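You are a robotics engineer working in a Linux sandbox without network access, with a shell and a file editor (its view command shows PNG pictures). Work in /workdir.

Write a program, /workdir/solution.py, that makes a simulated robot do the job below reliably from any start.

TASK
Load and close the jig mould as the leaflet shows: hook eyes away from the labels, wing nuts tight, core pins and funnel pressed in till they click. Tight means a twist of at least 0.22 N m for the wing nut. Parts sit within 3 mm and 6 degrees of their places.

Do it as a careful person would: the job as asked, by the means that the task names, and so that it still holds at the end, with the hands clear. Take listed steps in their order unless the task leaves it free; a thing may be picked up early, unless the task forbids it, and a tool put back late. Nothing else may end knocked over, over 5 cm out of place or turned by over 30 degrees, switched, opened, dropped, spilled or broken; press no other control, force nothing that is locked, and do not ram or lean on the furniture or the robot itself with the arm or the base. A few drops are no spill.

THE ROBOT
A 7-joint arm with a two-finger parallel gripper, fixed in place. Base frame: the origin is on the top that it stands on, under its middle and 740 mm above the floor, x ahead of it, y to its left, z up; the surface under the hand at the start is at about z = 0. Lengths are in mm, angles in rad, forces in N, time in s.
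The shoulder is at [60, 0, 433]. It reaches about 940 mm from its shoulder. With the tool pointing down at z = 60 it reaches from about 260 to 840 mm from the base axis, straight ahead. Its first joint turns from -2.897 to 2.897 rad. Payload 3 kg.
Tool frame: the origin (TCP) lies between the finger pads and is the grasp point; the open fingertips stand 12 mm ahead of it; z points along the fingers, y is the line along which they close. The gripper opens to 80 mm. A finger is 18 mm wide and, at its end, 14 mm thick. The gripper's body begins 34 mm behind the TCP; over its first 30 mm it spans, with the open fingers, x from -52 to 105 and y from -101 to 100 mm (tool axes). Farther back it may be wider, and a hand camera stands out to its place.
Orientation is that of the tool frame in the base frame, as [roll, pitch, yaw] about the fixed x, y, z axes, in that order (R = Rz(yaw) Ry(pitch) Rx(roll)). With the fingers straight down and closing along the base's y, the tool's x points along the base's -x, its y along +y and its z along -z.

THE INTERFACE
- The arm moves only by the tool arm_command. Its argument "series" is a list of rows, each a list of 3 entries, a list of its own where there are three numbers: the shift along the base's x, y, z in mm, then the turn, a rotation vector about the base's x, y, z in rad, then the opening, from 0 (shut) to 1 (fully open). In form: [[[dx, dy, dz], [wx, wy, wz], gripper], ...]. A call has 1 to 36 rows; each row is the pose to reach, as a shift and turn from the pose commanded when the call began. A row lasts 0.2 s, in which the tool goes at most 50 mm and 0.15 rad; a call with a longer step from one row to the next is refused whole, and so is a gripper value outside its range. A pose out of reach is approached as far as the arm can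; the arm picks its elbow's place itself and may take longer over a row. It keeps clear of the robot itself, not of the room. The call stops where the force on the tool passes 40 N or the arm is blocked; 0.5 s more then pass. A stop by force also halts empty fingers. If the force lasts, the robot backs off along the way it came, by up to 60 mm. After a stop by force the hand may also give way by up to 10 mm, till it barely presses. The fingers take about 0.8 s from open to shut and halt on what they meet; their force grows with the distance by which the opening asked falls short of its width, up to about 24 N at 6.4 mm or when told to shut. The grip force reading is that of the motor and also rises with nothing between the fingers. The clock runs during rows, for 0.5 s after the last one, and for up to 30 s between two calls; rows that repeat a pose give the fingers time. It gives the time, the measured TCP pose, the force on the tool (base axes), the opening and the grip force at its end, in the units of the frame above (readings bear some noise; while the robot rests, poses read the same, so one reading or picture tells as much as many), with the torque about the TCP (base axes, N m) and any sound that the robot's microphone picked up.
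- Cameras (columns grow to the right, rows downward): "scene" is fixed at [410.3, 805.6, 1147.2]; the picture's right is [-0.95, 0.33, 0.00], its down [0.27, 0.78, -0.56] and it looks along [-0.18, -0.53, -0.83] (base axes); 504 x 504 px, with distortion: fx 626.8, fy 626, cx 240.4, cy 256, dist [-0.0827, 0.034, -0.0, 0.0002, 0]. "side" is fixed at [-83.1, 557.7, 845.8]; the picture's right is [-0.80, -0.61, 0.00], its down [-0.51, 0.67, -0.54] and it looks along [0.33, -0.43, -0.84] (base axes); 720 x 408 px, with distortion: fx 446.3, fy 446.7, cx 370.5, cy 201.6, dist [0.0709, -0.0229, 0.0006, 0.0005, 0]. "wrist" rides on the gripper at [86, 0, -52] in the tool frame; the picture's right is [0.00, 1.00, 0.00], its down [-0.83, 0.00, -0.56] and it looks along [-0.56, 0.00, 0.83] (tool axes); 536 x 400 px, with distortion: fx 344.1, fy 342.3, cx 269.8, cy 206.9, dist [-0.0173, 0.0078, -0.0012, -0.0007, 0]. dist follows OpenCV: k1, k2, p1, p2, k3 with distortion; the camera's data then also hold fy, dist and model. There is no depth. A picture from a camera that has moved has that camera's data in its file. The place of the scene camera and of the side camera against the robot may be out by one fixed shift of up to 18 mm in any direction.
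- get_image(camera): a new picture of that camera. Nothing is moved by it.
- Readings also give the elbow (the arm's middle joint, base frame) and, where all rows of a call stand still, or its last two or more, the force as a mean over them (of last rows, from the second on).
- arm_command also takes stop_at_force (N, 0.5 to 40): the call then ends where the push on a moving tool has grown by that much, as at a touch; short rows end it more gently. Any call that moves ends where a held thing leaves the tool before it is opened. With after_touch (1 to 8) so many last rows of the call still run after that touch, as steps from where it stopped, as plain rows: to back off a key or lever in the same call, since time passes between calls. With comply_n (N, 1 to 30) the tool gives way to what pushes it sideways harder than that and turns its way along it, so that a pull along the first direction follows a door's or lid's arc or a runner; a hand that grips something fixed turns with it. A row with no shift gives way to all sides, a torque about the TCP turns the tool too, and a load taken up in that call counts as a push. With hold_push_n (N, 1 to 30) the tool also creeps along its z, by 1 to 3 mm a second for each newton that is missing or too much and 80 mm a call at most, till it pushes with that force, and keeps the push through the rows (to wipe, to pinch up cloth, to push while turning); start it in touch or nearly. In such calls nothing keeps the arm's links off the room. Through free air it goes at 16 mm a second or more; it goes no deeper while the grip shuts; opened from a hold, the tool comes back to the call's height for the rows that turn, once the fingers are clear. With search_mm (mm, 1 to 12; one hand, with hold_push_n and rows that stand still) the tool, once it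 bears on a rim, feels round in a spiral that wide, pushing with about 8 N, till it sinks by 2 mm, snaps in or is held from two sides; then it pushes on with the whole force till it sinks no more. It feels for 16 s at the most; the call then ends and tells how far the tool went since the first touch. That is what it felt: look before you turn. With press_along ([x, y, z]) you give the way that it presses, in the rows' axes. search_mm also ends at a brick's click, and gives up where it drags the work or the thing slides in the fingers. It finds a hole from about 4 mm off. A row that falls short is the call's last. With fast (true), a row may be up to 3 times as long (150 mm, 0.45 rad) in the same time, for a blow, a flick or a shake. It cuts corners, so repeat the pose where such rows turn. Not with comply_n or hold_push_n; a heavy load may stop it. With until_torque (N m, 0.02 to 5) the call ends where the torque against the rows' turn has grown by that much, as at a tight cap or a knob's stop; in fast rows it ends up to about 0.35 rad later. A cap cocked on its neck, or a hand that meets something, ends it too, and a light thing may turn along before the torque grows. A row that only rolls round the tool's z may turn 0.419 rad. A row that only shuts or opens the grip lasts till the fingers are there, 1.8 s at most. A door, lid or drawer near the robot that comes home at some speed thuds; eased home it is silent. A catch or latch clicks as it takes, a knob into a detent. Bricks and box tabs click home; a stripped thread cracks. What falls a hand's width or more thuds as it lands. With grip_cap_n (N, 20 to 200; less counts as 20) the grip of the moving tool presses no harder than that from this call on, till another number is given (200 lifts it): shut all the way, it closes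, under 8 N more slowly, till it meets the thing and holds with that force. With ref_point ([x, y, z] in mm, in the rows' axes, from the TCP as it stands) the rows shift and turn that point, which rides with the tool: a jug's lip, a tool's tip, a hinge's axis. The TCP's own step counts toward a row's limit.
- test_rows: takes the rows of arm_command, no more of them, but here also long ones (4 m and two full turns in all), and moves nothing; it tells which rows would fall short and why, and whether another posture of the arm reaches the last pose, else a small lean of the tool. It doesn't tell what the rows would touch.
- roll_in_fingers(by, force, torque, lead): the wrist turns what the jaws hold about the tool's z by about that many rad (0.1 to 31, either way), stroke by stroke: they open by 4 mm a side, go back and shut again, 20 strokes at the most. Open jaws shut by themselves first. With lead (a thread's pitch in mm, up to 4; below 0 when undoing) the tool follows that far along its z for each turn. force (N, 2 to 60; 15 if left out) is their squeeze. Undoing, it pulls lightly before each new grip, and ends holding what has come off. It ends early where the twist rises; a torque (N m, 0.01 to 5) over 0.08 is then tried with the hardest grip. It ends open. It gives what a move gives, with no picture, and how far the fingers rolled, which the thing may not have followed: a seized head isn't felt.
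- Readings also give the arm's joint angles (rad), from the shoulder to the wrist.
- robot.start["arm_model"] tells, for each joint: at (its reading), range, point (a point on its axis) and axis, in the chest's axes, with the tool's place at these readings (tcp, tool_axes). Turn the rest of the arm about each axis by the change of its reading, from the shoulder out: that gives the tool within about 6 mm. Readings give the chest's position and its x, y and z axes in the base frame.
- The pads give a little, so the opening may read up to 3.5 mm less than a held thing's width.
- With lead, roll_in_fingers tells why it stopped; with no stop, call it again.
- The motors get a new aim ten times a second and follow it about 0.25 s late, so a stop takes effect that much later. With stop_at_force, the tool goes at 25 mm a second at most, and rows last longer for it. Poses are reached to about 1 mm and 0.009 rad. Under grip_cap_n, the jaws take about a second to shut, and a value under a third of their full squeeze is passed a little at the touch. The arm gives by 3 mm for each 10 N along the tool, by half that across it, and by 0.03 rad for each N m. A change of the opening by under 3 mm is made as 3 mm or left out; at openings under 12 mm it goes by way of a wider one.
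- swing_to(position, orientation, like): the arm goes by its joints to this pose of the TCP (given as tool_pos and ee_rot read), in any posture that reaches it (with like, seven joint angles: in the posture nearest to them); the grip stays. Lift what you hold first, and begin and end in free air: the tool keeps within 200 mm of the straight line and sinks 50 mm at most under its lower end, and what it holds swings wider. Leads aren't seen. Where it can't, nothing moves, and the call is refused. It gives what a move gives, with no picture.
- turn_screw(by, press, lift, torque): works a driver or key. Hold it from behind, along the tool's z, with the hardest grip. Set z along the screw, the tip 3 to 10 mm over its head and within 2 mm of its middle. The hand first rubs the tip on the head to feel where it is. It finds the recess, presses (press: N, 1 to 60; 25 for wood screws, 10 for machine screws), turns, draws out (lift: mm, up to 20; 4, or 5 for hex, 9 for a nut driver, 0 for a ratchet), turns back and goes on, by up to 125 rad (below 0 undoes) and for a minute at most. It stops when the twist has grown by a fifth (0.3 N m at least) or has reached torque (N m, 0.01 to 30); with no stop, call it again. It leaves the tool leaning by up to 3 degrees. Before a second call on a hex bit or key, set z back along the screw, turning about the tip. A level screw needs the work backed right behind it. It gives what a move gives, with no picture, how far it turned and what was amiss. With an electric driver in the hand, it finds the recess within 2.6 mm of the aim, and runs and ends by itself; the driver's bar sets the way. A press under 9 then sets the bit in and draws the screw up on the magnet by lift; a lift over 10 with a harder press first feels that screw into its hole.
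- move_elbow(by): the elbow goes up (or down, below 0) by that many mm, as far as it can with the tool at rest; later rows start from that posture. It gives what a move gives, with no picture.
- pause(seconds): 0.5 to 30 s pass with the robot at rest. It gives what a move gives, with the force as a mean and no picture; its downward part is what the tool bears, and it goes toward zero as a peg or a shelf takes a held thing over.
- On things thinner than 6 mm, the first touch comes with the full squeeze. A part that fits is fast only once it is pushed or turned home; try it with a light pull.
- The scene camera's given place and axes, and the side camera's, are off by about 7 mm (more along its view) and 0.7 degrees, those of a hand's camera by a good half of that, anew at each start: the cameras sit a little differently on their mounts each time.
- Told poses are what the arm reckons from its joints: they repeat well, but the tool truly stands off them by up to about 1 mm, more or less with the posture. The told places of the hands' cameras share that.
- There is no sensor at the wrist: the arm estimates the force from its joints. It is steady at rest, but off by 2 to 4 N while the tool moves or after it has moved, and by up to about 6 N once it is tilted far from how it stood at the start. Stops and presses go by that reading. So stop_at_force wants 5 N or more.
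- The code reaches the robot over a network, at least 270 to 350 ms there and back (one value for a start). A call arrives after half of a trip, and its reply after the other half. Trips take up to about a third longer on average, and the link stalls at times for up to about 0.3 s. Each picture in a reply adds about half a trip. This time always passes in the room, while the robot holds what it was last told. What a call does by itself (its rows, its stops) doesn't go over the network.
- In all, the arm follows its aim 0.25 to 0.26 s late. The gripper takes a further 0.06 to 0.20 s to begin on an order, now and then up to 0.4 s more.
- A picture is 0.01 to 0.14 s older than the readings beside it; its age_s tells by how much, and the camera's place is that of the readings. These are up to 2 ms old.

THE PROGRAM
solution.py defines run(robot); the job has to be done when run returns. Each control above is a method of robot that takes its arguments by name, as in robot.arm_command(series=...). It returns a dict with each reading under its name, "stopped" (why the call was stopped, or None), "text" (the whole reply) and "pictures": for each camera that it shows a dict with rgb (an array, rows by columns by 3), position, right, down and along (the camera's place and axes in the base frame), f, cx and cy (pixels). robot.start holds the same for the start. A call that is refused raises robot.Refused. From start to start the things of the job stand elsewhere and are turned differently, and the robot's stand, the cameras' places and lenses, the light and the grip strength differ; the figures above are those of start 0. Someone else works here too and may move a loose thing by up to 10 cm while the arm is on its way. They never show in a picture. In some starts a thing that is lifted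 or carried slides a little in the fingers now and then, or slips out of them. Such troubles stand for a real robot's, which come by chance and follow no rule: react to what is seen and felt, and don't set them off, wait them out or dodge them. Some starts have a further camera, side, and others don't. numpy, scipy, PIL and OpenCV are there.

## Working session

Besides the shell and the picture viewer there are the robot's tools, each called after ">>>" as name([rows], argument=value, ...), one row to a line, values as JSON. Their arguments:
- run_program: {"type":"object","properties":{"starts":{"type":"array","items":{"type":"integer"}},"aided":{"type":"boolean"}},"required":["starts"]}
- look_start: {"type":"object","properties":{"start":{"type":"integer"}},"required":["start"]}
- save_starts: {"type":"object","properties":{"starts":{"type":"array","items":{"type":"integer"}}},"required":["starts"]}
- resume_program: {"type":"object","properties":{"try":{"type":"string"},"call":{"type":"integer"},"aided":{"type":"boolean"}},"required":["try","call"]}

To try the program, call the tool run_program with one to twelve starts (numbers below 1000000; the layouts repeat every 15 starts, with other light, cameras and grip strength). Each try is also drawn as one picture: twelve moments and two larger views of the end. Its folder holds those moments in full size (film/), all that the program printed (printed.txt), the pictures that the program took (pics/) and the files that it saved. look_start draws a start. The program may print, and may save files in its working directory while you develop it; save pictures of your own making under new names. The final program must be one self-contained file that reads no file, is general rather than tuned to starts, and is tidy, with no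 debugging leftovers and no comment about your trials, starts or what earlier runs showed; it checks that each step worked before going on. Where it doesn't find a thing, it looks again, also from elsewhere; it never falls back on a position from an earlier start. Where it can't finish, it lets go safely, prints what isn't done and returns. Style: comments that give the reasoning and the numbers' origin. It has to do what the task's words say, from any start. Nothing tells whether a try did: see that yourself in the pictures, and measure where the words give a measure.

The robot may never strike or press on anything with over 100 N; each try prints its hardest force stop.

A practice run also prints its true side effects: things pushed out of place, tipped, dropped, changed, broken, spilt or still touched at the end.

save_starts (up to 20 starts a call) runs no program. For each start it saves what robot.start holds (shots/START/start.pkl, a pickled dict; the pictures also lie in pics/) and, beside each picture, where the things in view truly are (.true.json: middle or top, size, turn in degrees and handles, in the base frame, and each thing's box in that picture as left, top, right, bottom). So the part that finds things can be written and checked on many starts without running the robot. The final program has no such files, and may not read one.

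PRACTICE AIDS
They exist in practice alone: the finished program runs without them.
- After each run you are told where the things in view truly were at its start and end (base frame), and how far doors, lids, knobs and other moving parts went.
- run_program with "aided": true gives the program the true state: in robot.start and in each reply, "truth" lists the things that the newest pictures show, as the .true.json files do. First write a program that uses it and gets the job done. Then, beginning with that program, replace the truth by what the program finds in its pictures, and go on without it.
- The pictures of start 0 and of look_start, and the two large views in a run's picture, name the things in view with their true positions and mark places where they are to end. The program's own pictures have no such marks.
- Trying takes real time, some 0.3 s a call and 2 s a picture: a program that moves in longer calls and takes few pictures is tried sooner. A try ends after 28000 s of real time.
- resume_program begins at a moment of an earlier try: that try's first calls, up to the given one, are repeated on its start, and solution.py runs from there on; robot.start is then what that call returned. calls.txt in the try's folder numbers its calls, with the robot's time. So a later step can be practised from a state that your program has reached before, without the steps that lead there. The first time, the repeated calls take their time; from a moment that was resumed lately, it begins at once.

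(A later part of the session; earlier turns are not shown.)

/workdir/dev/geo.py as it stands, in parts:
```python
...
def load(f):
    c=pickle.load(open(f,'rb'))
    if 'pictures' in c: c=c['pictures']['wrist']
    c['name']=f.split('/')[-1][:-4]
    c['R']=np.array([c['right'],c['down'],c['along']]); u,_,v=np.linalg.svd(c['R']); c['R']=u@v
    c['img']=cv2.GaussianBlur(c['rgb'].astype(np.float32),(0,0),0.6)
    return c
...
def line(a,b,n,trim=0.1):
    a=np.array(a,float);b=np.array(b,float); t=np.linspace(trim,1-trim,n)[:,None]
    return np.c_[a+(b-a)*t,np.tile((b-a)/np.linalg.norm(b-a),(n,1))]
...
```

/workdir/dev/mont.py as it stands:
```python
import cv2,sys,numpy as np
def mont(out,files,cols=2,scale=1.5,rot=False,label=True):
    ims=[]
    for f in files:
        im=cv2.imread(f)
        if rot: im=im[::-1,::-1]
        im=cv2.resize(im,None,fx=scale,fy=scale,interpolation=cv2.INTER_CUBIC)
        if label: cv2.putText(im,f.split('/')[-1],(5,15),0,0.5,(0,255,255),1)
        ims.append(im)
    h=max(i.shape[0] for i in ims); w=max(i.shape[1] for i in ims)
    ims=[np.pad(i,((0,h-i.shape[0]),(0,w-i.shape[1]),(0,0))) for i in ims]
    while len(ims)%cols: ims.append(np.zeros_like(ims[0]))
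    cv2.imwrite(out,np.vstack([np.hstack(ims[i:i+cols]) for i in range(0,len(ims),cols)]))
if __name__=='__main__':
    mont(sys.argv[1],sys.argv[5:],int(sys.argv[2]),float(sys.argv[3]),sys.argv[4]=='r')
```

>>> run_program(starts=[16,17,18,20,21,22,24,28], aided=true)

```text
start 16: the program ran to its end; ended at 69 s after 64 calls; force stops 0; side effects: none; picture: runs/031_start16/film.png
truly, at the start (base frame, mm): mould base middle [245.0, 65.0, 32.0], turned -90.0 degrees; cavity insert middle [105.0, 227.0, 9.0], turned -86.0 degrees; heavy jig hook middle [102.0, -178.0, 19.0], turned -60.0 degrees; cavity insert middle [376.0, 261.0, 9.0], turned -106.0 degrees; heavy jig hook middle [126.0, -220.0, 19.0], turned -60.0 degrees; cavity insert middle [328.0, 361.0, 9.0], turned -87.0 degrees; heavy jig hook middle [150.0, -262.0, 19.0], turned -60.0 degrees; cavity insert middle [234.0, 242.0, 9.0], turned -93.0 degrees; heavy jig hook middle [174.0, -303.0, 19.0], turned -60.0 degrees; dowel pin middle [361.0, -151.0, 27.0], turned -90.0 degrees; dowel pin middle [361.0, -199.0, 27.0], turned -90.0 degrees; mould cover middle [388.0, 69.0, 16.0], turned -86.0 degrees; thick washer middle [217.0, 313.0, 4.0], turned -116.0 degrees; thick washer middle [136.0, 312.0, 4.0], turned -93.0 degrees; wing nut middle [345.0, 434.0, 11.0], turned -39.0 degrees; wing nut middle [431.0, 371.0, 11.0], turned -137.0 degrees
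truly, at the end (base frame, mm): mould base middle [245.0, 65.0, 32.0], turned -90.0 degrees; cavity insert middle [105.0, 227.0, 9.0], turned -86.0 degrees; heavy jig hook middle [102.0, -178.0, 19.0], turned -60.0 degrees; cavity insert middle [376.0, 261.0, 9.0], turned -106.0 degrees; heavy jig hook middle [126.0, -220.0, 19.0], turned -60.0 degrees; cavity insert middle [328.0, 361.0, 9.0], turned -87.0 degrees; heavy jig hook middle [150.0, -262.0, 19.0], turned -60.0 degrees; cavity insert middle [234.0, 242.0, 9.0], turned -93.0 degrees; heavy jig hook middle [174.0, -303.0, 19.0], turned -60.0 degrees; dowel pin middle [361.0, -151.0, 27.0], turned -90.0 degrees; dowel pin middle [361.0, -199.0, 27.0], turned -90.0 degrees; mould cover middle [388.0, 69.0, 16.0], turned -86.0 degrees; thick washer middle [217.0, 313.0, 4.0], turned -116.0 degrees; thick washer middle [136.0, 312.0, 4.0], turned -93.0 degrees; wing nut middle [345.0, 434.0, 11.0], turned -39.0 degrees; wing nut middle [431.0, 371.0, 11.0], turned -137.0 degrees
swing [ 0.1   0.32  0.07  2.79 -0.57  0.04 -1.02] [-0.01  0.33  0.13  2.77 -0.76  0.07 -0.87] [-0.02  0.33  0.14  2.77 -0.76  0.07 -0.87] 1.3 [0.49 0.33 0.1 ]
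[-0.42  0.3   0.04  2.85 -2.06  0.01 -0.76] 68.8

start 17: the program ran to its end; ended at 75 s after 61 calls; force stops 0; side effects: none; picture: runs/031_start17/film.png
truly, at the start (base frame, mm): mould base middle [290.0, -56.0, 32.0], turned -135.0 degrees; cavity insert middle [312.0, 174.0, 9.0], turned -152.0 degrees; heavy jig hook middle [205.0, -223.0, 19.0], turned -135.0 degrees; cavity insert middle [516.0, 19.0, 9.0], turned -152.0 degrees; heavy jig hook middle [171.0, -257.0, 19.0], turned -135.0 degrees; cavity insert middle [503.0, 131.0, 9.0], turned -144.0 degrees; heavy jig hook middle [137.0, -291.0, 19.0], turned -135.0 degrees; cavity insert middle [281.0, 100.0, 9.0], turned -157.0 degrees; heavy jig hook middle [103.0, -325.0, 19.0], turned -135.0 degrees; dowel pin middle [285.0, -345.0, 27.0], turned -122.0 degrees; dowel pin middle [259.0, -386.0, 27.0], turned -122.0 degrees; mould cover middle [399.0, -150.0, 16.0], turned -127.0 degrees; thick washer middle [391.0, 232.0, 4.0], turned -106.0 degrees; thick washer middle [550.0, 234.0, 4.0], turned -167.0 degrees; wing nut middle [593.0, 106.0, 11.0], turned -77.0 degrees; wing nut middle [609.0, 221.0, 11.0], turned -131.0 degrees
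truly, at the end (base frame, mm): mould base middle [290.0, -56.0, 32.0], turned -135.0 degrees; cavity insert middle [312.0, 174.0, 9.0], turned -152.0 degrees; heavy jig hook middle [205.0, -223.0, 19.0], turned -135.0 degrees; cavity insert middle [516.0, 19.0, 9.0], turned -152.0 degrees; heavy jig hook middle [171.0, -257.0, 19.0], turned -135.0 degrees; cavity insert middle [503.0, 131.0, 9.0], turned -144.0 degrees; heavy jig hook middle [137.0, -291.0, 19.0], turned -135.0 degrees; cavity insert middle [281.0, 100.0, 9.0], turned -157.0 degrees; heavy jig hook middle [103.0, -325.0, 19.0], turned -135.0 degrees; dowel pin middle [285.0, -345.0, 27.0], turned -122.0 degrees; dowel pin middle [259.0, -386.0, 27.0], turned -122.0 degrees; mould cover middle [399.0, -150.0, 16.0], turned -127.0 degrees; thick washer middle [391.0, 232.0, 4.0], turned -106.0 degrees; thick washer middle [550.0, 234.0, 4.0], turned -167.0 degrees; wing nut middle [593.0, 106.0, 11.0], turned -77.0 degrees; wing nut middle [609.0, 221.0, 11.0], turned -131.0 degrees
[-0.78  0.3  -0.13  2.83 -1.83 -0.04 -0.72] 73.9

start 18: the program ran to its end; ended at 75 s after 62 calls; force stops 0; side effects: none; picture: runs/031_start18/film.png
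truly, at the start (base frame, mm): mould base middle [290.0, -56.0, 32.0], turned -135.0 degrees; cavity insert middle [310.0, 167.0, 9.0], turned -152.0 degrees; heavy jig hook middle [76.0, -175.0, 19.0], turned -117.0 degrees; cavity insert middle [493.0, 44.0, 9.0], turned -124.0 degrees; heavy jig hook middle [54.0, -218.0, 19.0], turned -117.0 degrees; cavity insert middle [511.0, 135.0, 9.0], turned -124.0 degrees; heavy jig hook middle [32.0, -261.0, 19.0], turned -117.0 degrees; cavity insert middle [398.0, 111.0, 9.0], turned -158.0 degrees; heavy jig hook middle [10.0, -303.0, 19.0], turned -117.0 degrees; dowel pin middle [277.0, -299.0, 27.0], turned -111.0 degrees; dowel pin middle [259.0, -344.0, 27.0], turned -111.0 degrees; mould cover middle [454.0, -157.0, 16.0], turned -134.0 degrees; thick washer middle [413.0, 287.0, 4.0], turned -149.0 degrees; thick washer middle [480.0, 225.0, 4.0], turned -124.0 degrees; wing nut middle [611.0, 18.0, 11.0], turned -127.0 degrees; wing nut middle [656.0, 62.0, 11.0], turned -135.0 degrees
truly, at the end (base frame, mm): mould base middle [290.0, -56.0, 32.0], turned -135.0 degrees; cavity insert middle [310.0, 167.0, 9.0], turned -152.0 degrees; heavy jig hook middle [76.0, -175.0, 19.0], turned -117.0 degrees; cavity insert middle [493.0, 44.0, 9.0], turned -124.0 degrees; heavy jig hook middle [54.0, -218.0, 19.0], turned -117.0 degrees; cavity insert middle [511.0, 135.0, 9.0], turned -124.0 degrees; heavy jig hook middle [32.0, -261.0, 19.0], turned -117.0 degrees; cavity insert middle [398.0, 111.0, 9.0], turned -158.0 degrees; heavy jig hook middle [10.0, -303.0, 19.0], turned -117.0 degrees; dowel pin middle [277.0, -299.0, 27.0], turned -111.0 degrees; dowel pin middle [259.0, -344.0, 27.0], turned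 -111.0 degrees; mould cover middle [454.0, -157.0, 16.0], turned -134.0 degrees; thick washer middle [413.0, 287.0, 4.0], turned -149.0 degrees; thick washer middle [480.0, 225.0, 4.0], turned -124.0 degrees; wing nut middle [611.0, 18.0, 11.0], turned -127.0 degrees; wing nut middle [656.0, 62.0, 11.0], turned -135.0 degrees
[-0.86  0.3  -0.05  2.83 -1.86 -0.02 -0.71] 74.0

start 20: the program ran to its end; ended at 71 s after 63 calls; force stops 0; side effects: none; picture: runs/031_start20/film.png
truly, at the start (base frame, mm): mould base middle [245.0, 65.0, 32.0], turned -90.0 degrees; cavity insert middle [89.0, 290.0, 9.0], turned -120.0 degrees; heavy jig hook middle [154.0, -166.0, 19.0], turned -110.0 degrees; cavity insert middle [389.0, 286.0, 9.0], turned -95.0 degrees; heavy jig hook middle [137.0, -211.0, 19.0], turned -110.0 degrees; cavity insert middle [311.0, 353.0, 9.0], turned -77.0 degrees; heavy jig hook middle [121.0, -256.0, 19.0], turned -110.0 degrees; cavity insert middle [245.0, 277.0, 9.0], turned -118.0 degrees; heavy jig hook middle [105.0, -302.0, 19.0], turned -110.0 degrees; dowel pin middle [451.0, -160.0, 27.0], turned -119.0 degrees; dowel pin middle [428.0, -201.0, 27.0], turned -119.0 degrees; mould cover middle [405.0, 74.0, 16.0], turned -72.0 degrees; thick washer middle [139.0, 352.0, 4.0], turned -81.0 degrees; thick washer middle [172.0, 302.0, 4.0], turned -120.0 degrees; wing nut middle [321.0, 432.0, 11.0], turned -95.0 degrees; wing nut middle [411.0, 417.0, 11.0], turned -107.0 degrees
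truly, at the end (base frame, mm): mould base middle [245.0, 65.0, 32.0], turned -90.0 degrees; cavity insert middle [89.0, 290.0, 9.0], turned -120.0 degrees; cavity insert middle [389.0, 286.0, 9.0], turned -95.0 degrees; cavity insert middle [311.0, 353.0, 9.0], turned -77.0 degrees; cavity insert middle [245.0, 277.0, 9.0], turned -118.0 degrees; dowel pin middle [451.0, -160.0, 27.0], turned -119.0 degrees; dowel pin middle [428.0, -201.0, 27.0], turned -119.0 degrees; mould cover middle [405.0, 74.0, 16.0], turned -72.0 degrees; thick washer middle [139.0, 352.0, 4.0], turned -81.0 degrees; thick washer middle [172.0, 302.0, 4.0], turned -120.0 degrees; wing nut middle [321.0, 432.0, 11.0], turned -95.0 degrees; wing nut middle [411.0, 417.0, 11.0], turned -107.0 degrees; core pin middle [403.0, -133.0, 21.0], turned -119.0 degrees; core pin middle [380.0, -174.0, 21.0], turned -119.0 degrees; core pin middle [356.0, -216.0, 21.0], turned -119.0 degrees; core pin middle [333.0, -258.0, 21.0], turned -119.0 degrees
[-0.36  0.3  -0.01  2.84 -2.09 -0.01 -0.72] 70.7

start 21: the program crashed; ended at 27 s after 25 calls; force stops 0; side effects: none; picture: runs/031_start21/film.png
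truly, at the start (base frame, mm): mould base middle [245.0, -335.0, 32.0], turned -90.0 degrees; cavity insert middle [185.0, -48.0, 9.0], turned -91.0 degrees; heavy jig hook middle [91.0, -550.0, 19.0], turned -78.0 degrees; cavity insert middle [415.0, -170.0, 9.0], turned -117.0 degrees; heavy jig hook middle [101.0, -597.0, 19.0], turned -78.0 degrees; cavity insert middle [358.0, -60.0, 9.0], turned -56.0 degrees; heavy jig hook middle [111.0, -644.0, 19.0], turned -78.0 degrees; cavity insert middle [269.0, -163.0, 9.0], turned -95.0 degrees; heavy jig hook middle [121.0, -691.0, 19.0], turned -78.0 degrees; dowel pin middle [452.0, -564.0, 27.0], turned -117.0 degrees; dowel pin middle [430.0, -607.0, 27.0], turned -117.0 degrees; mould cover middle [439.0, -348.0, 16.0], turned -90.0 degrees; thick washer middle [280.0, -92.0, 4.0], turned -57.0 degrees; thick washer middle [216.0, 30.0, 4.0], turned -123.0 degrees; wing nut middle [298.0, 53.0, 11.0], turned -93.0 degrees; wing nut middle [272.0, -39.0, 11.0], turned -155.0 degrees
truly, at the end (base frame, mm): mould base middle [245.0, -335.0, 32.0], turned -90.0 degrees; cavity insert middle [185.0, -48.0, 9.0], turned -91.0 degrees; heavy jig hook middle [91.0, -550.0, 19.0], turned -78.0 degrees; cavity insert middle [415.0, -170.0, 9.0], turned -117.0 degrees; heavy jig hook middle [101.0, -597.0, 19.0], turned -78.0 degrees; cavity insert middle [358.0, -60.0, 9.0], turned -56.0 degrees; heavy jig hook middle [111.0, -644.0, 19.0], turned -78.0 degrees; cavity insert middle [269.0, -163.0, 9.0], turned -95.0 degrees; heavy jig hook middle [121.0, -691.0, 19.0], turned -78.0 degrees; dowel pin middle [452.0, -564.0, 27.0], turned -117.0 degrees; dowel pin middle [430.0, -607.0, 27.0], turned -117.0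 degrees; mould cover middle [439.0, -348.0, 16.0], turned -90.0 degrees; thick washer middle [280.0, -92.0, 4.0], turned -57.0 degrees; thick washer middle [216.0, 30.0, 4.0], turned -123.0 degrees; wing nut middle [298.0, 53.0, 11.0], turned -93.0 degrees; wing nut middle [272.0, -39.0, 11.0], turned -155.0 degrees
Traceback (most recent call last):
  File "solution.py", line 351, in run
    a.travel(from_polar([max(r,300)+42,az,310,az,0,LEAN]),[],ok); shot(a,f'z{k}')
    ~~~~~~~~^^^^^^^^^^^^^^^^^^^^^^^^^^^^^^^^^^^^^^^^^^^^^^^^^^^^
  File "solution.py", line 328, in travel
    raise Trouble("no way to that pose")
<run_path>.Trouble: no way to that pose

start 22: the program crashed; ended at 30 s after 25 calls; force stops 0; side effects: none; picture: runs/031_start22/film.png
truly, at the start (base frame, mm): mould base middle [245.0, -335.0, 32.0], turned -90.0 degrees; cavity insert middle [182.0, -32.0, 9.0], turned -95.0 degrees; heavy jig hook middle [93.0, -539.0, 19.0], turned -64.0 degrees; cavity insert middle [391.0, -113.0, 9.0], turned -81.0 degrees; heavy jig hook middle [114.0, -582.0, 19.0], turned -64.0 degrees; cavity insert middle [345.0, -49.0, 9.0], turned -84.0 degrees; heavy jig hook middle [135.0, -625.0, 19.0], turned -64.0 degrees; cavity insert middle [92.0, -219.0, 9.0], turned -69.0 degrees; heavy jig hook middle [157.0, -668.0, 19.0], turned -64.0 degrees; dowel pin middle [372.0, -569.0, 27.0], turned -57.0 degrees; dowel pin middle [398.0, -610.0, 27.0], turned -57.0 degrees; mould cover middle [415.0, -333.0, 16.0], turned -80.0 degrees; thick washer middle [263.0, -92.0, 4.0], turned -66.0 degrees; thick washer middle [258.0, -6.0, 4.0], turned -88.0 degrees; wing nut middle [233.0, 77.0, 11.0], turned -47.0 degrees; wing nut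 middle [392.0, 68.0, 11.0], turned -155.0 degrees
truly, at the end (base frame, mm): mould base middle [245.0, -335.0, 32.0], turned -90.0 degrees; cavity insert middle [182.0, -32.0, 9.0], turned -95.0 degrees; heavy jig hook middle [93.0, -539.0, 19.0], turned -64.0 degrees; cavity insert middle [391.0, -113.0, 9.0], turned -81.0 degrees; heavy jig hook middle [114.0, -582.0, 19.0], turned -64.0 degrees; cavity insert middle [345.0, -49.0, 9.0], turned -84.0 degrees; heavy jig hook middle [135.0, -625.0, 19.0], turned -64.0 degrees; cavity insert middle [92.0, -219.0, 9.0], turned -69.0 degrees; heavy jig hook middle [157.0, -668.0, 19.0], turned -64.0 degrees; dowel pin middle [372.0, -569.0, 27.0], turned -57.0 degrees; dowel pin middle [398.0, -610.0, 27.0], turned -57.0 degrees; mould cover middle [415.0, -333.0, 16.0], turned -80.0 degrees; thick washer middle [263.0, -92.0, 4.0], turned -66.0 degrees; thick washer middle [258.0, -6.0, 4.0], turned -88.0 degrees; wing nut middle [233.0, 77.0, 11.0], turned -47.0 degrees; wing nut middle [392.0, 68.0, 11.0], turned -155.0 degrees
Traceback (most recent call last):
  File "solution.py", line 351, in run
    a.travel(from_polar([max(r,300)+42,az,310,az,0,LEAN]),[],ok); shot(a,f'z{k}')
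    ~~~~~~~~^^^^^^^^^^^^^^^^^^^^^^^^^^^^^^^^^^^^^^^^^^^^^^^^^^^^
  File "solution.py", line 328, in travel
    raise Trouble("no way to that pose")
<run_path>.Trouble: no way to that pose

start 24: the program ran to its end; ended at 75 s after 62 calls; force stops 0; side effects: none; picture: runs/031_start24/film.png
truly, at the start (base frame, mm): mould base middle [245.0, -35.0, 32.0], turned -90.0 degrees; cavity insert middle [135.0, 249.0, 9.0], turned -80.0 degrees; heavy jig hook middle [83.0, -195.0, 19.0], turned -82.0 degrees; cavity insert middle [391.0, 157.0, 9.0], turned -72.0 degrees; heavy jig hook middle [90.0, -242.0, 19.0], turned -82.0 degrees; cavity insert middle [349.0, 228.0, 9.0], turned -114.0 degrees; heavy jig hook middle [97.0, -290.0, 19.0], turned -82.0 degrees; cavity insert middle [187.0, 127.0, 9.0], turned -89.0 degrees; heavy jig hook middle [103.0, -337.0, 19.0], turned -82.0 degrees; dowel pin middle [418.0, -258.0, 27.0], turned -92.0 degrees; dowel pin middle [416.0, -306.0, 27.0], turned -92.0 degrees; mould cover middle [407.0, -48.0, 16.0], turned -94.0 degrees; thick washer middle [211.0, 258.0, 4.0], turned -76.0 degrees; thick washer middle [283.0, 290.0, 4.0], turned -89.0 degrees; wing nut middle [241.0, 375.0, 11.0], turned -42.0 degrees; wing nut middle [420.0, 344.0, 11.0], turned -85.0 degrees
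truly, at the end (base frame, mm): mould base middle [245.0, -35.0, 32.0], turned -90.0 degrees; cavity insert middle [135.0, 249.0, 9.0], turned -80.0 degrees; heavy jig hook middle [83.0, -195.0, 19.0], turned -82.0 degrees; cavity insert middle [391.0, 157.0, 9.0], turned -72.0 degrees; heavy jig hook middle [90.0, -242.0, 19.0], turned -82.0 degrees; cavity insert middle [349.0, 228.0, 9.0], turned -114.0 degrees; heavy jig hook middle [97.0, -290.0, 19.0], turned -82.0 degrees; cavity insert middle [187.0, 127.0, 9.0], turned -89.0 degrees; heavy jig hook middle [103.0, -337.0, 19.0], turned -82.0 degrees; dowel pin middle [418.0, -258.0, 27.0], turned -92.0 degrees; dowel pin middle [416.0, -306.0, 27.0], turned -92.0 degrees; mould cover middle [407.0, -48.0, 16.0], turned -94.0 degrees; thick washer middle [211.0, 258.0, 4.0], turned -76.0 degrees; thick washer middle [283.0, 290.0, 4.0], turned -89.0 degrees; wing nut middle [241.0, 375.0, 11.0], turned -42.0 degrees; wing nut middle [420.0, 344.0, 11.0], turned -85.0 degrees
[-0.76  0.3  -0.03  2.84 -1.81 -0.01 -1.41] 73.8

start 28: the program ran to its end; ended at 73 s after 61 calls; force stops 0; side effects: none; picture: runs/031_start28/film.png
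truly, at the start (base frame, mm): mould base middle [290.0, -56.0, 32.0], turned -135.0 degrees; cavity insert middle [375.0, 249.0, 9.0], turned -97.0 degrees; heavy jig hook middle [114.0, -208.0, 19.0], turned -145.0 degrees; cavity insert middle [524.0, 28.0, 9.0], turned -137.0 degrees; heavy jig hook middle [74.0, -235.0, 19.0], turned -145.0 degrees; cavity insert middle [476.0, 141.0, 9.0], turned -141.0 degrees; heavy jig hook middle [35.0, -263.0, 19.0], turned -145.0 degrees; cavity insert middle [366.0, 133.0, 9.0], turned -141.0 degrees; heavy jig hook middle [-4.0, -290.0, 19.0], turned -145.0 degrees; dowel pin middle [258.0, -376.0, 27.0], turned -155.0 degrees; dowel pin middle [215.0, -396.0, 27.0], turned -155.0 degrees; mould cover middle [400.0, -134.0, 16.0], turned -128.0 degrees; thick washer middle [492.0, 258.0, 4.0], turned -166.0 degrees; thick washer middle [547.0, 104.0, 4.0], turned -140.0 degrees; wing nut middle [534.0, 215.0, 11.0], turned -127.0 degrees; wing nut middle [710.0, 40.0, 11.0], turned 165.0 degrees
truly, at the end (base frame, mm): mould base middle [290.0, -56.0, 32.0], turned -135.0 degrees; cavity insert middle [375.0, 249.0, 9.0], turned -97.0 degrees; heavy jig hook middle [114.0, -208.0, 19.0], turned -145.0 degrees; cavity insert middle [524.0, 28.0, 9.0], turned -137.0 degrees; heavy jig hook middle [74.0, -235.0, 19.0], turned -145.0 degrees; cavity insert middle [476.0, 141.0, 9.0], turned -141.0 degrees; heavy jig hook middle [35.0, -263.0, 19.0], turned -145.0 degrees; cavity insert middle [366.0, 133.0, 9.0], turned -141.0 degrees; heavy jig hook middle [-4.0, -290.0, 19.0], turned -145.0 degrees; dowel pin middle [258.0, -376.0, 27.0], turned -155.0 degrees; dowel pin middle [215.0, -396.0, 27.0], turned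 -155.0 degrees; mould cover middle [400.0, -134.0, 16.0], turned -128.0 degrees; thick washer middle [492.0, 258.0, 4.0], turned -166.0 degrees; thick washer middle [547.0, 104.0, 4.0], turned -140.0 degrees; wing nut middle [534.0, 215.0, 11.0], turned -127.0 degrees; wing nut middle [710.0, 40.0, 11.0], turned 165.0 degrees
[-1.07  0.3   0.13  2.85 -1.79  0.04 -0.81] 72.3
```

```bash
cd /workdir; cat > dev/topng.py <<'E'
import pickle,cv2,glob,sys,os
for d in sys.argv[1:]:
  for f in glob.glob(d+'/*.pkl'):
    if not os.path.exists(f[:-4]+'.png'): cv2.imwrite(f[:-4]+'.png',pickle.load(open(f,'rb'))['rgb'][:,:,::-1])
E
python3 dev/topng.py runs/029* runs/031*; python3 dev/mont.py view/m_w.png 4 0.9 n runs/031_start{16,17,20}/{t2,z4,b0,b5}.png; python3 - <<'E'
import pickle,glob,numpy as np
from scipy.spatial.transform import Rotation as Rot
np.set_printoptions(precision=2,suppress=True,linewidth=170)
for d in sorted(glob.glob('/workdir/runs/031*')):
    X=[]
    for f in glob.glob(d+'/*.pkl'):
        c=pickle.load(open(f,'rb')); R=Rot.from_euler('xyz',c['ee_rot']).as_matrix()
        X.append(np.r_[R.T@(c['position']-c['tool_pos']),1000*R.T@c['along'],1000*R.T@c['right']])
    X=np.array(X); print(d[-2:],X.mean(0),X.std(0)[:6],c['f'],c['fy'],c['cx'],c['cy'],c['dist'][:2],c['rgb'].shape)
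E
```

```text
16 [  86.34    0.01  -51.98 -562.09   -0.15  827.07   -0.62 1000.     -0.24] [0.6  0.56 0.31 0.81 1.46 0.55] 344.1 342.3 269.8 206.9 [-0.02  0.01] (400, 536, 3)
17 [  86.37   -0.03  -51.9  -562.58    0.4   826.74    1.51 1000.      0.54] [0.74 0.73 0.27 0.9  1.7  0.61] 344.1 342.3 269.8 206.9 [-0.02  0.01] (400, 536, 3)
18 [  86.38   -0.07  -52.04 -562.66   -0.13  826.71    1.03 1000.      0.86] [0.61 0.68 0.28 0.97 1.32 0.66] 344.1 342.3 269.8 206.9 [-0.02  0.01] (400, 536, 3)
20 [  86.45    0.11  -51.93 -562.5     0.54  826.81    1.17  999.99    0.15] [0.68 0.62 0.26 0.96 1.38 0.65] 344.1 342.3 269.8 206.9 [-0.02  0.01] (400, 536, 3)
21 [  86.45   -0.99  -51.58 -561.81   -0.21  827.27    0.18 1000.      0.39] [0.59 0.48 0.47 0.55 2.24 0.38] 344.1 342.3 269.8 206.9 [-0.02  0.01] (400, 536, 3)
22 [  85.98   -0.76  -52.01 -561.41    0.91  827.54   -1.61  999.99   -2.22] [0.39 0.39 0.29 1.06 1.37 0.72] 344.1 342.3 269.8 206.9 [-0.02  0.01] (400, 536, 3)
24 [  86.34    0.15  -51.95 -562.17    0.37  827.03   -0.14  999.99   -0.55] [0.75 0.82 0.32 1.31 1.84 0.89] 344.1 342.3 269.8 206.9 [-0.02  0.01] (400, 536, 3)
28 [  86.33    0.08  -51.58 -562.41    0.23  826.85    0.04  999.99   -0.26] [0.59 0.53 0.31 1.11 1.73 0.75] 344.1 342.3 269.8 206.9 [-0.02  0.01] (400, 536, 3)
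```

View /workdir/view/m_w.png

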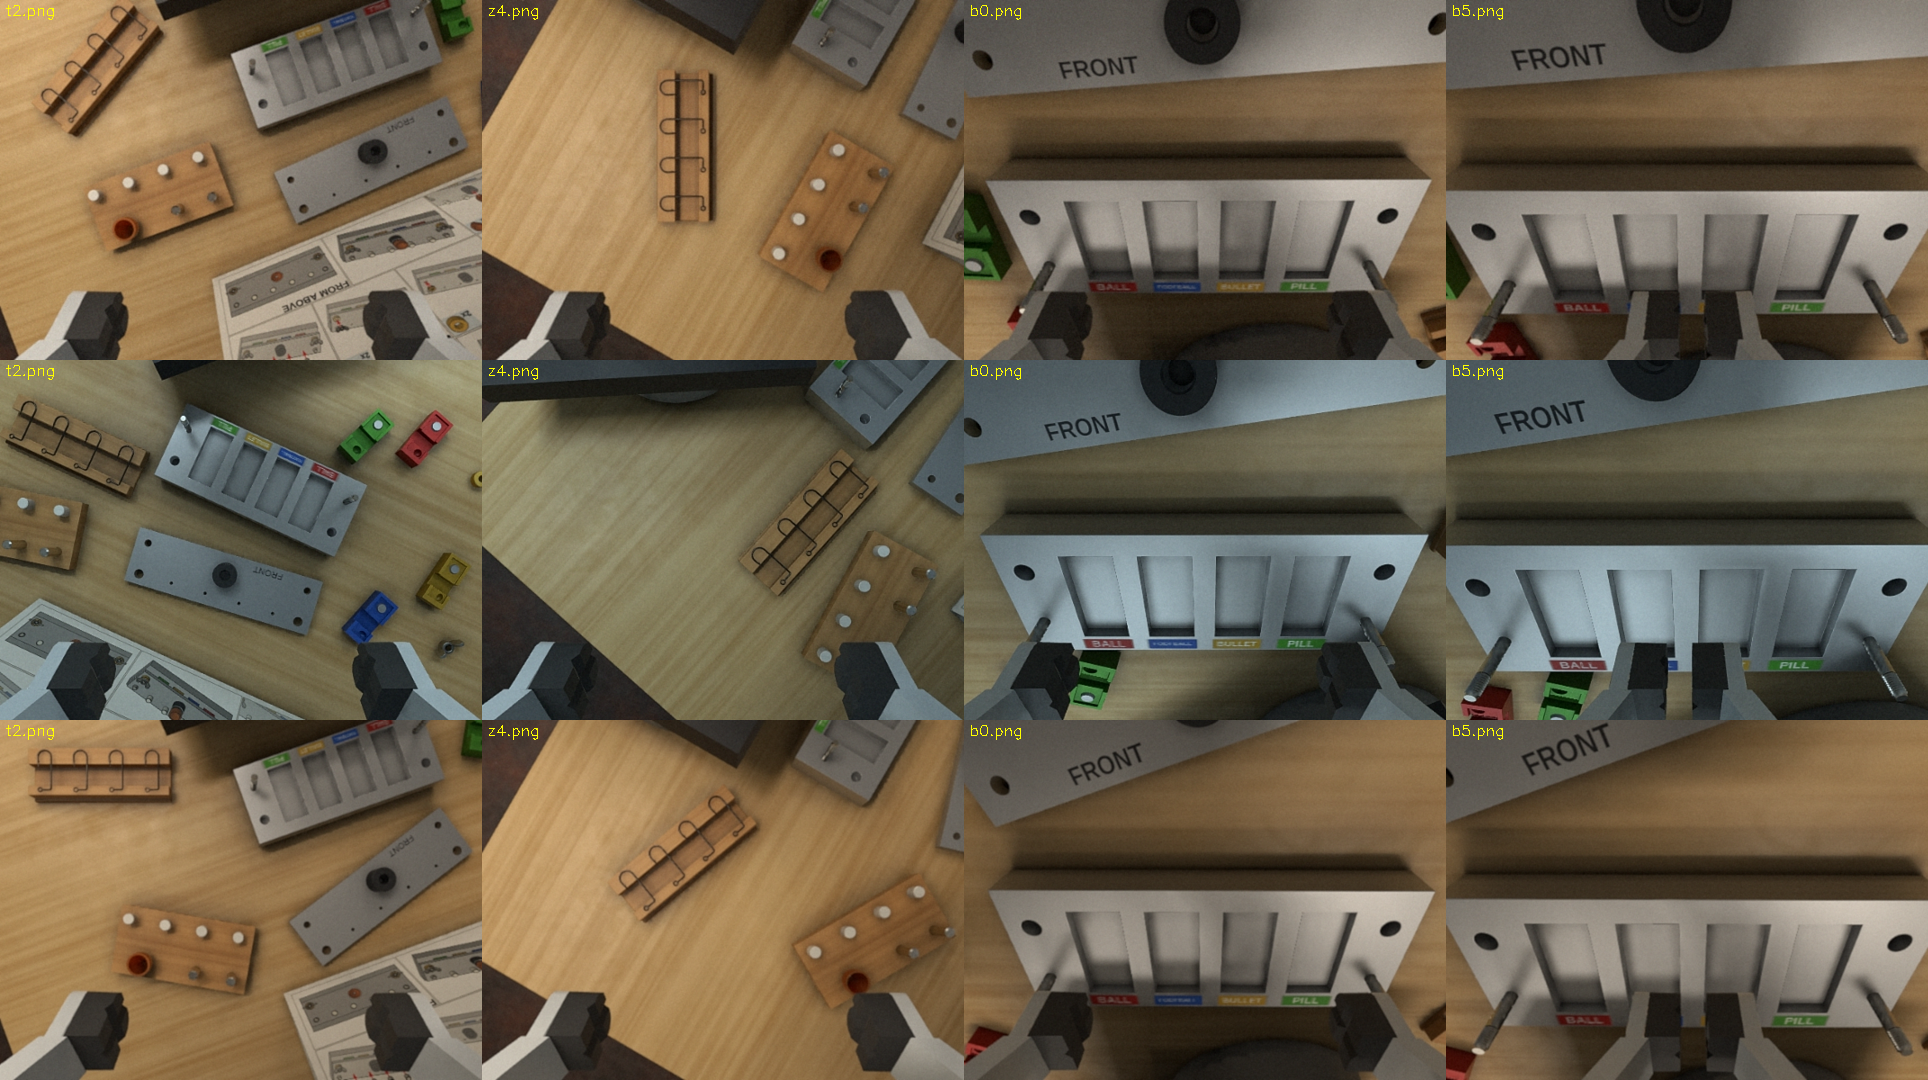

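```bash
cd /workdir; python3 - <<'E'
import cv2,numpy as np,pickle
ims=[]
for f,(x0,x1) in [('runs/006_start0/f0.png',(0,180)),('runs/006_start0/f0.png',(356,536)),('runs/031_start17/b4.png',(100,280)),('runs/031_start17/b4.png',(270,450)),('runs/031_start20/b5.png',(180,360)),('runs/031_start16/t2.png',(0,180))]:
    im=cv2.imread(f)[290:400,x0:x1]; im=(255*(im/255.)**.55).astype(np.uint8); im=cv2.resize(im,None,fx=5,fy=5,interpolation=cv2.INTER_CUBIC)
    for x in range((x0+19)//20*20,x1,20): cv2.putText(im,str(x),(int((x-x0+.5)*5),12),0,.4,(0,255,0)); cv2.line(im,(int((x-x0+.5)*5),0),(int((x-x0+.5)*5),20),(0,255,0))
    for y in range(300,400,20): cv2.putText(im,'-'+str(y),(0,int((y-290+.5)*5)+4),0,.4,(0,255,0))
    ims.append(im)
cv2.imwrite('view/m1.png',np.vstack([np.hstack(ims[i:i+2]) for i in (0,2,4)]))
E
```

```text
(no output)
```

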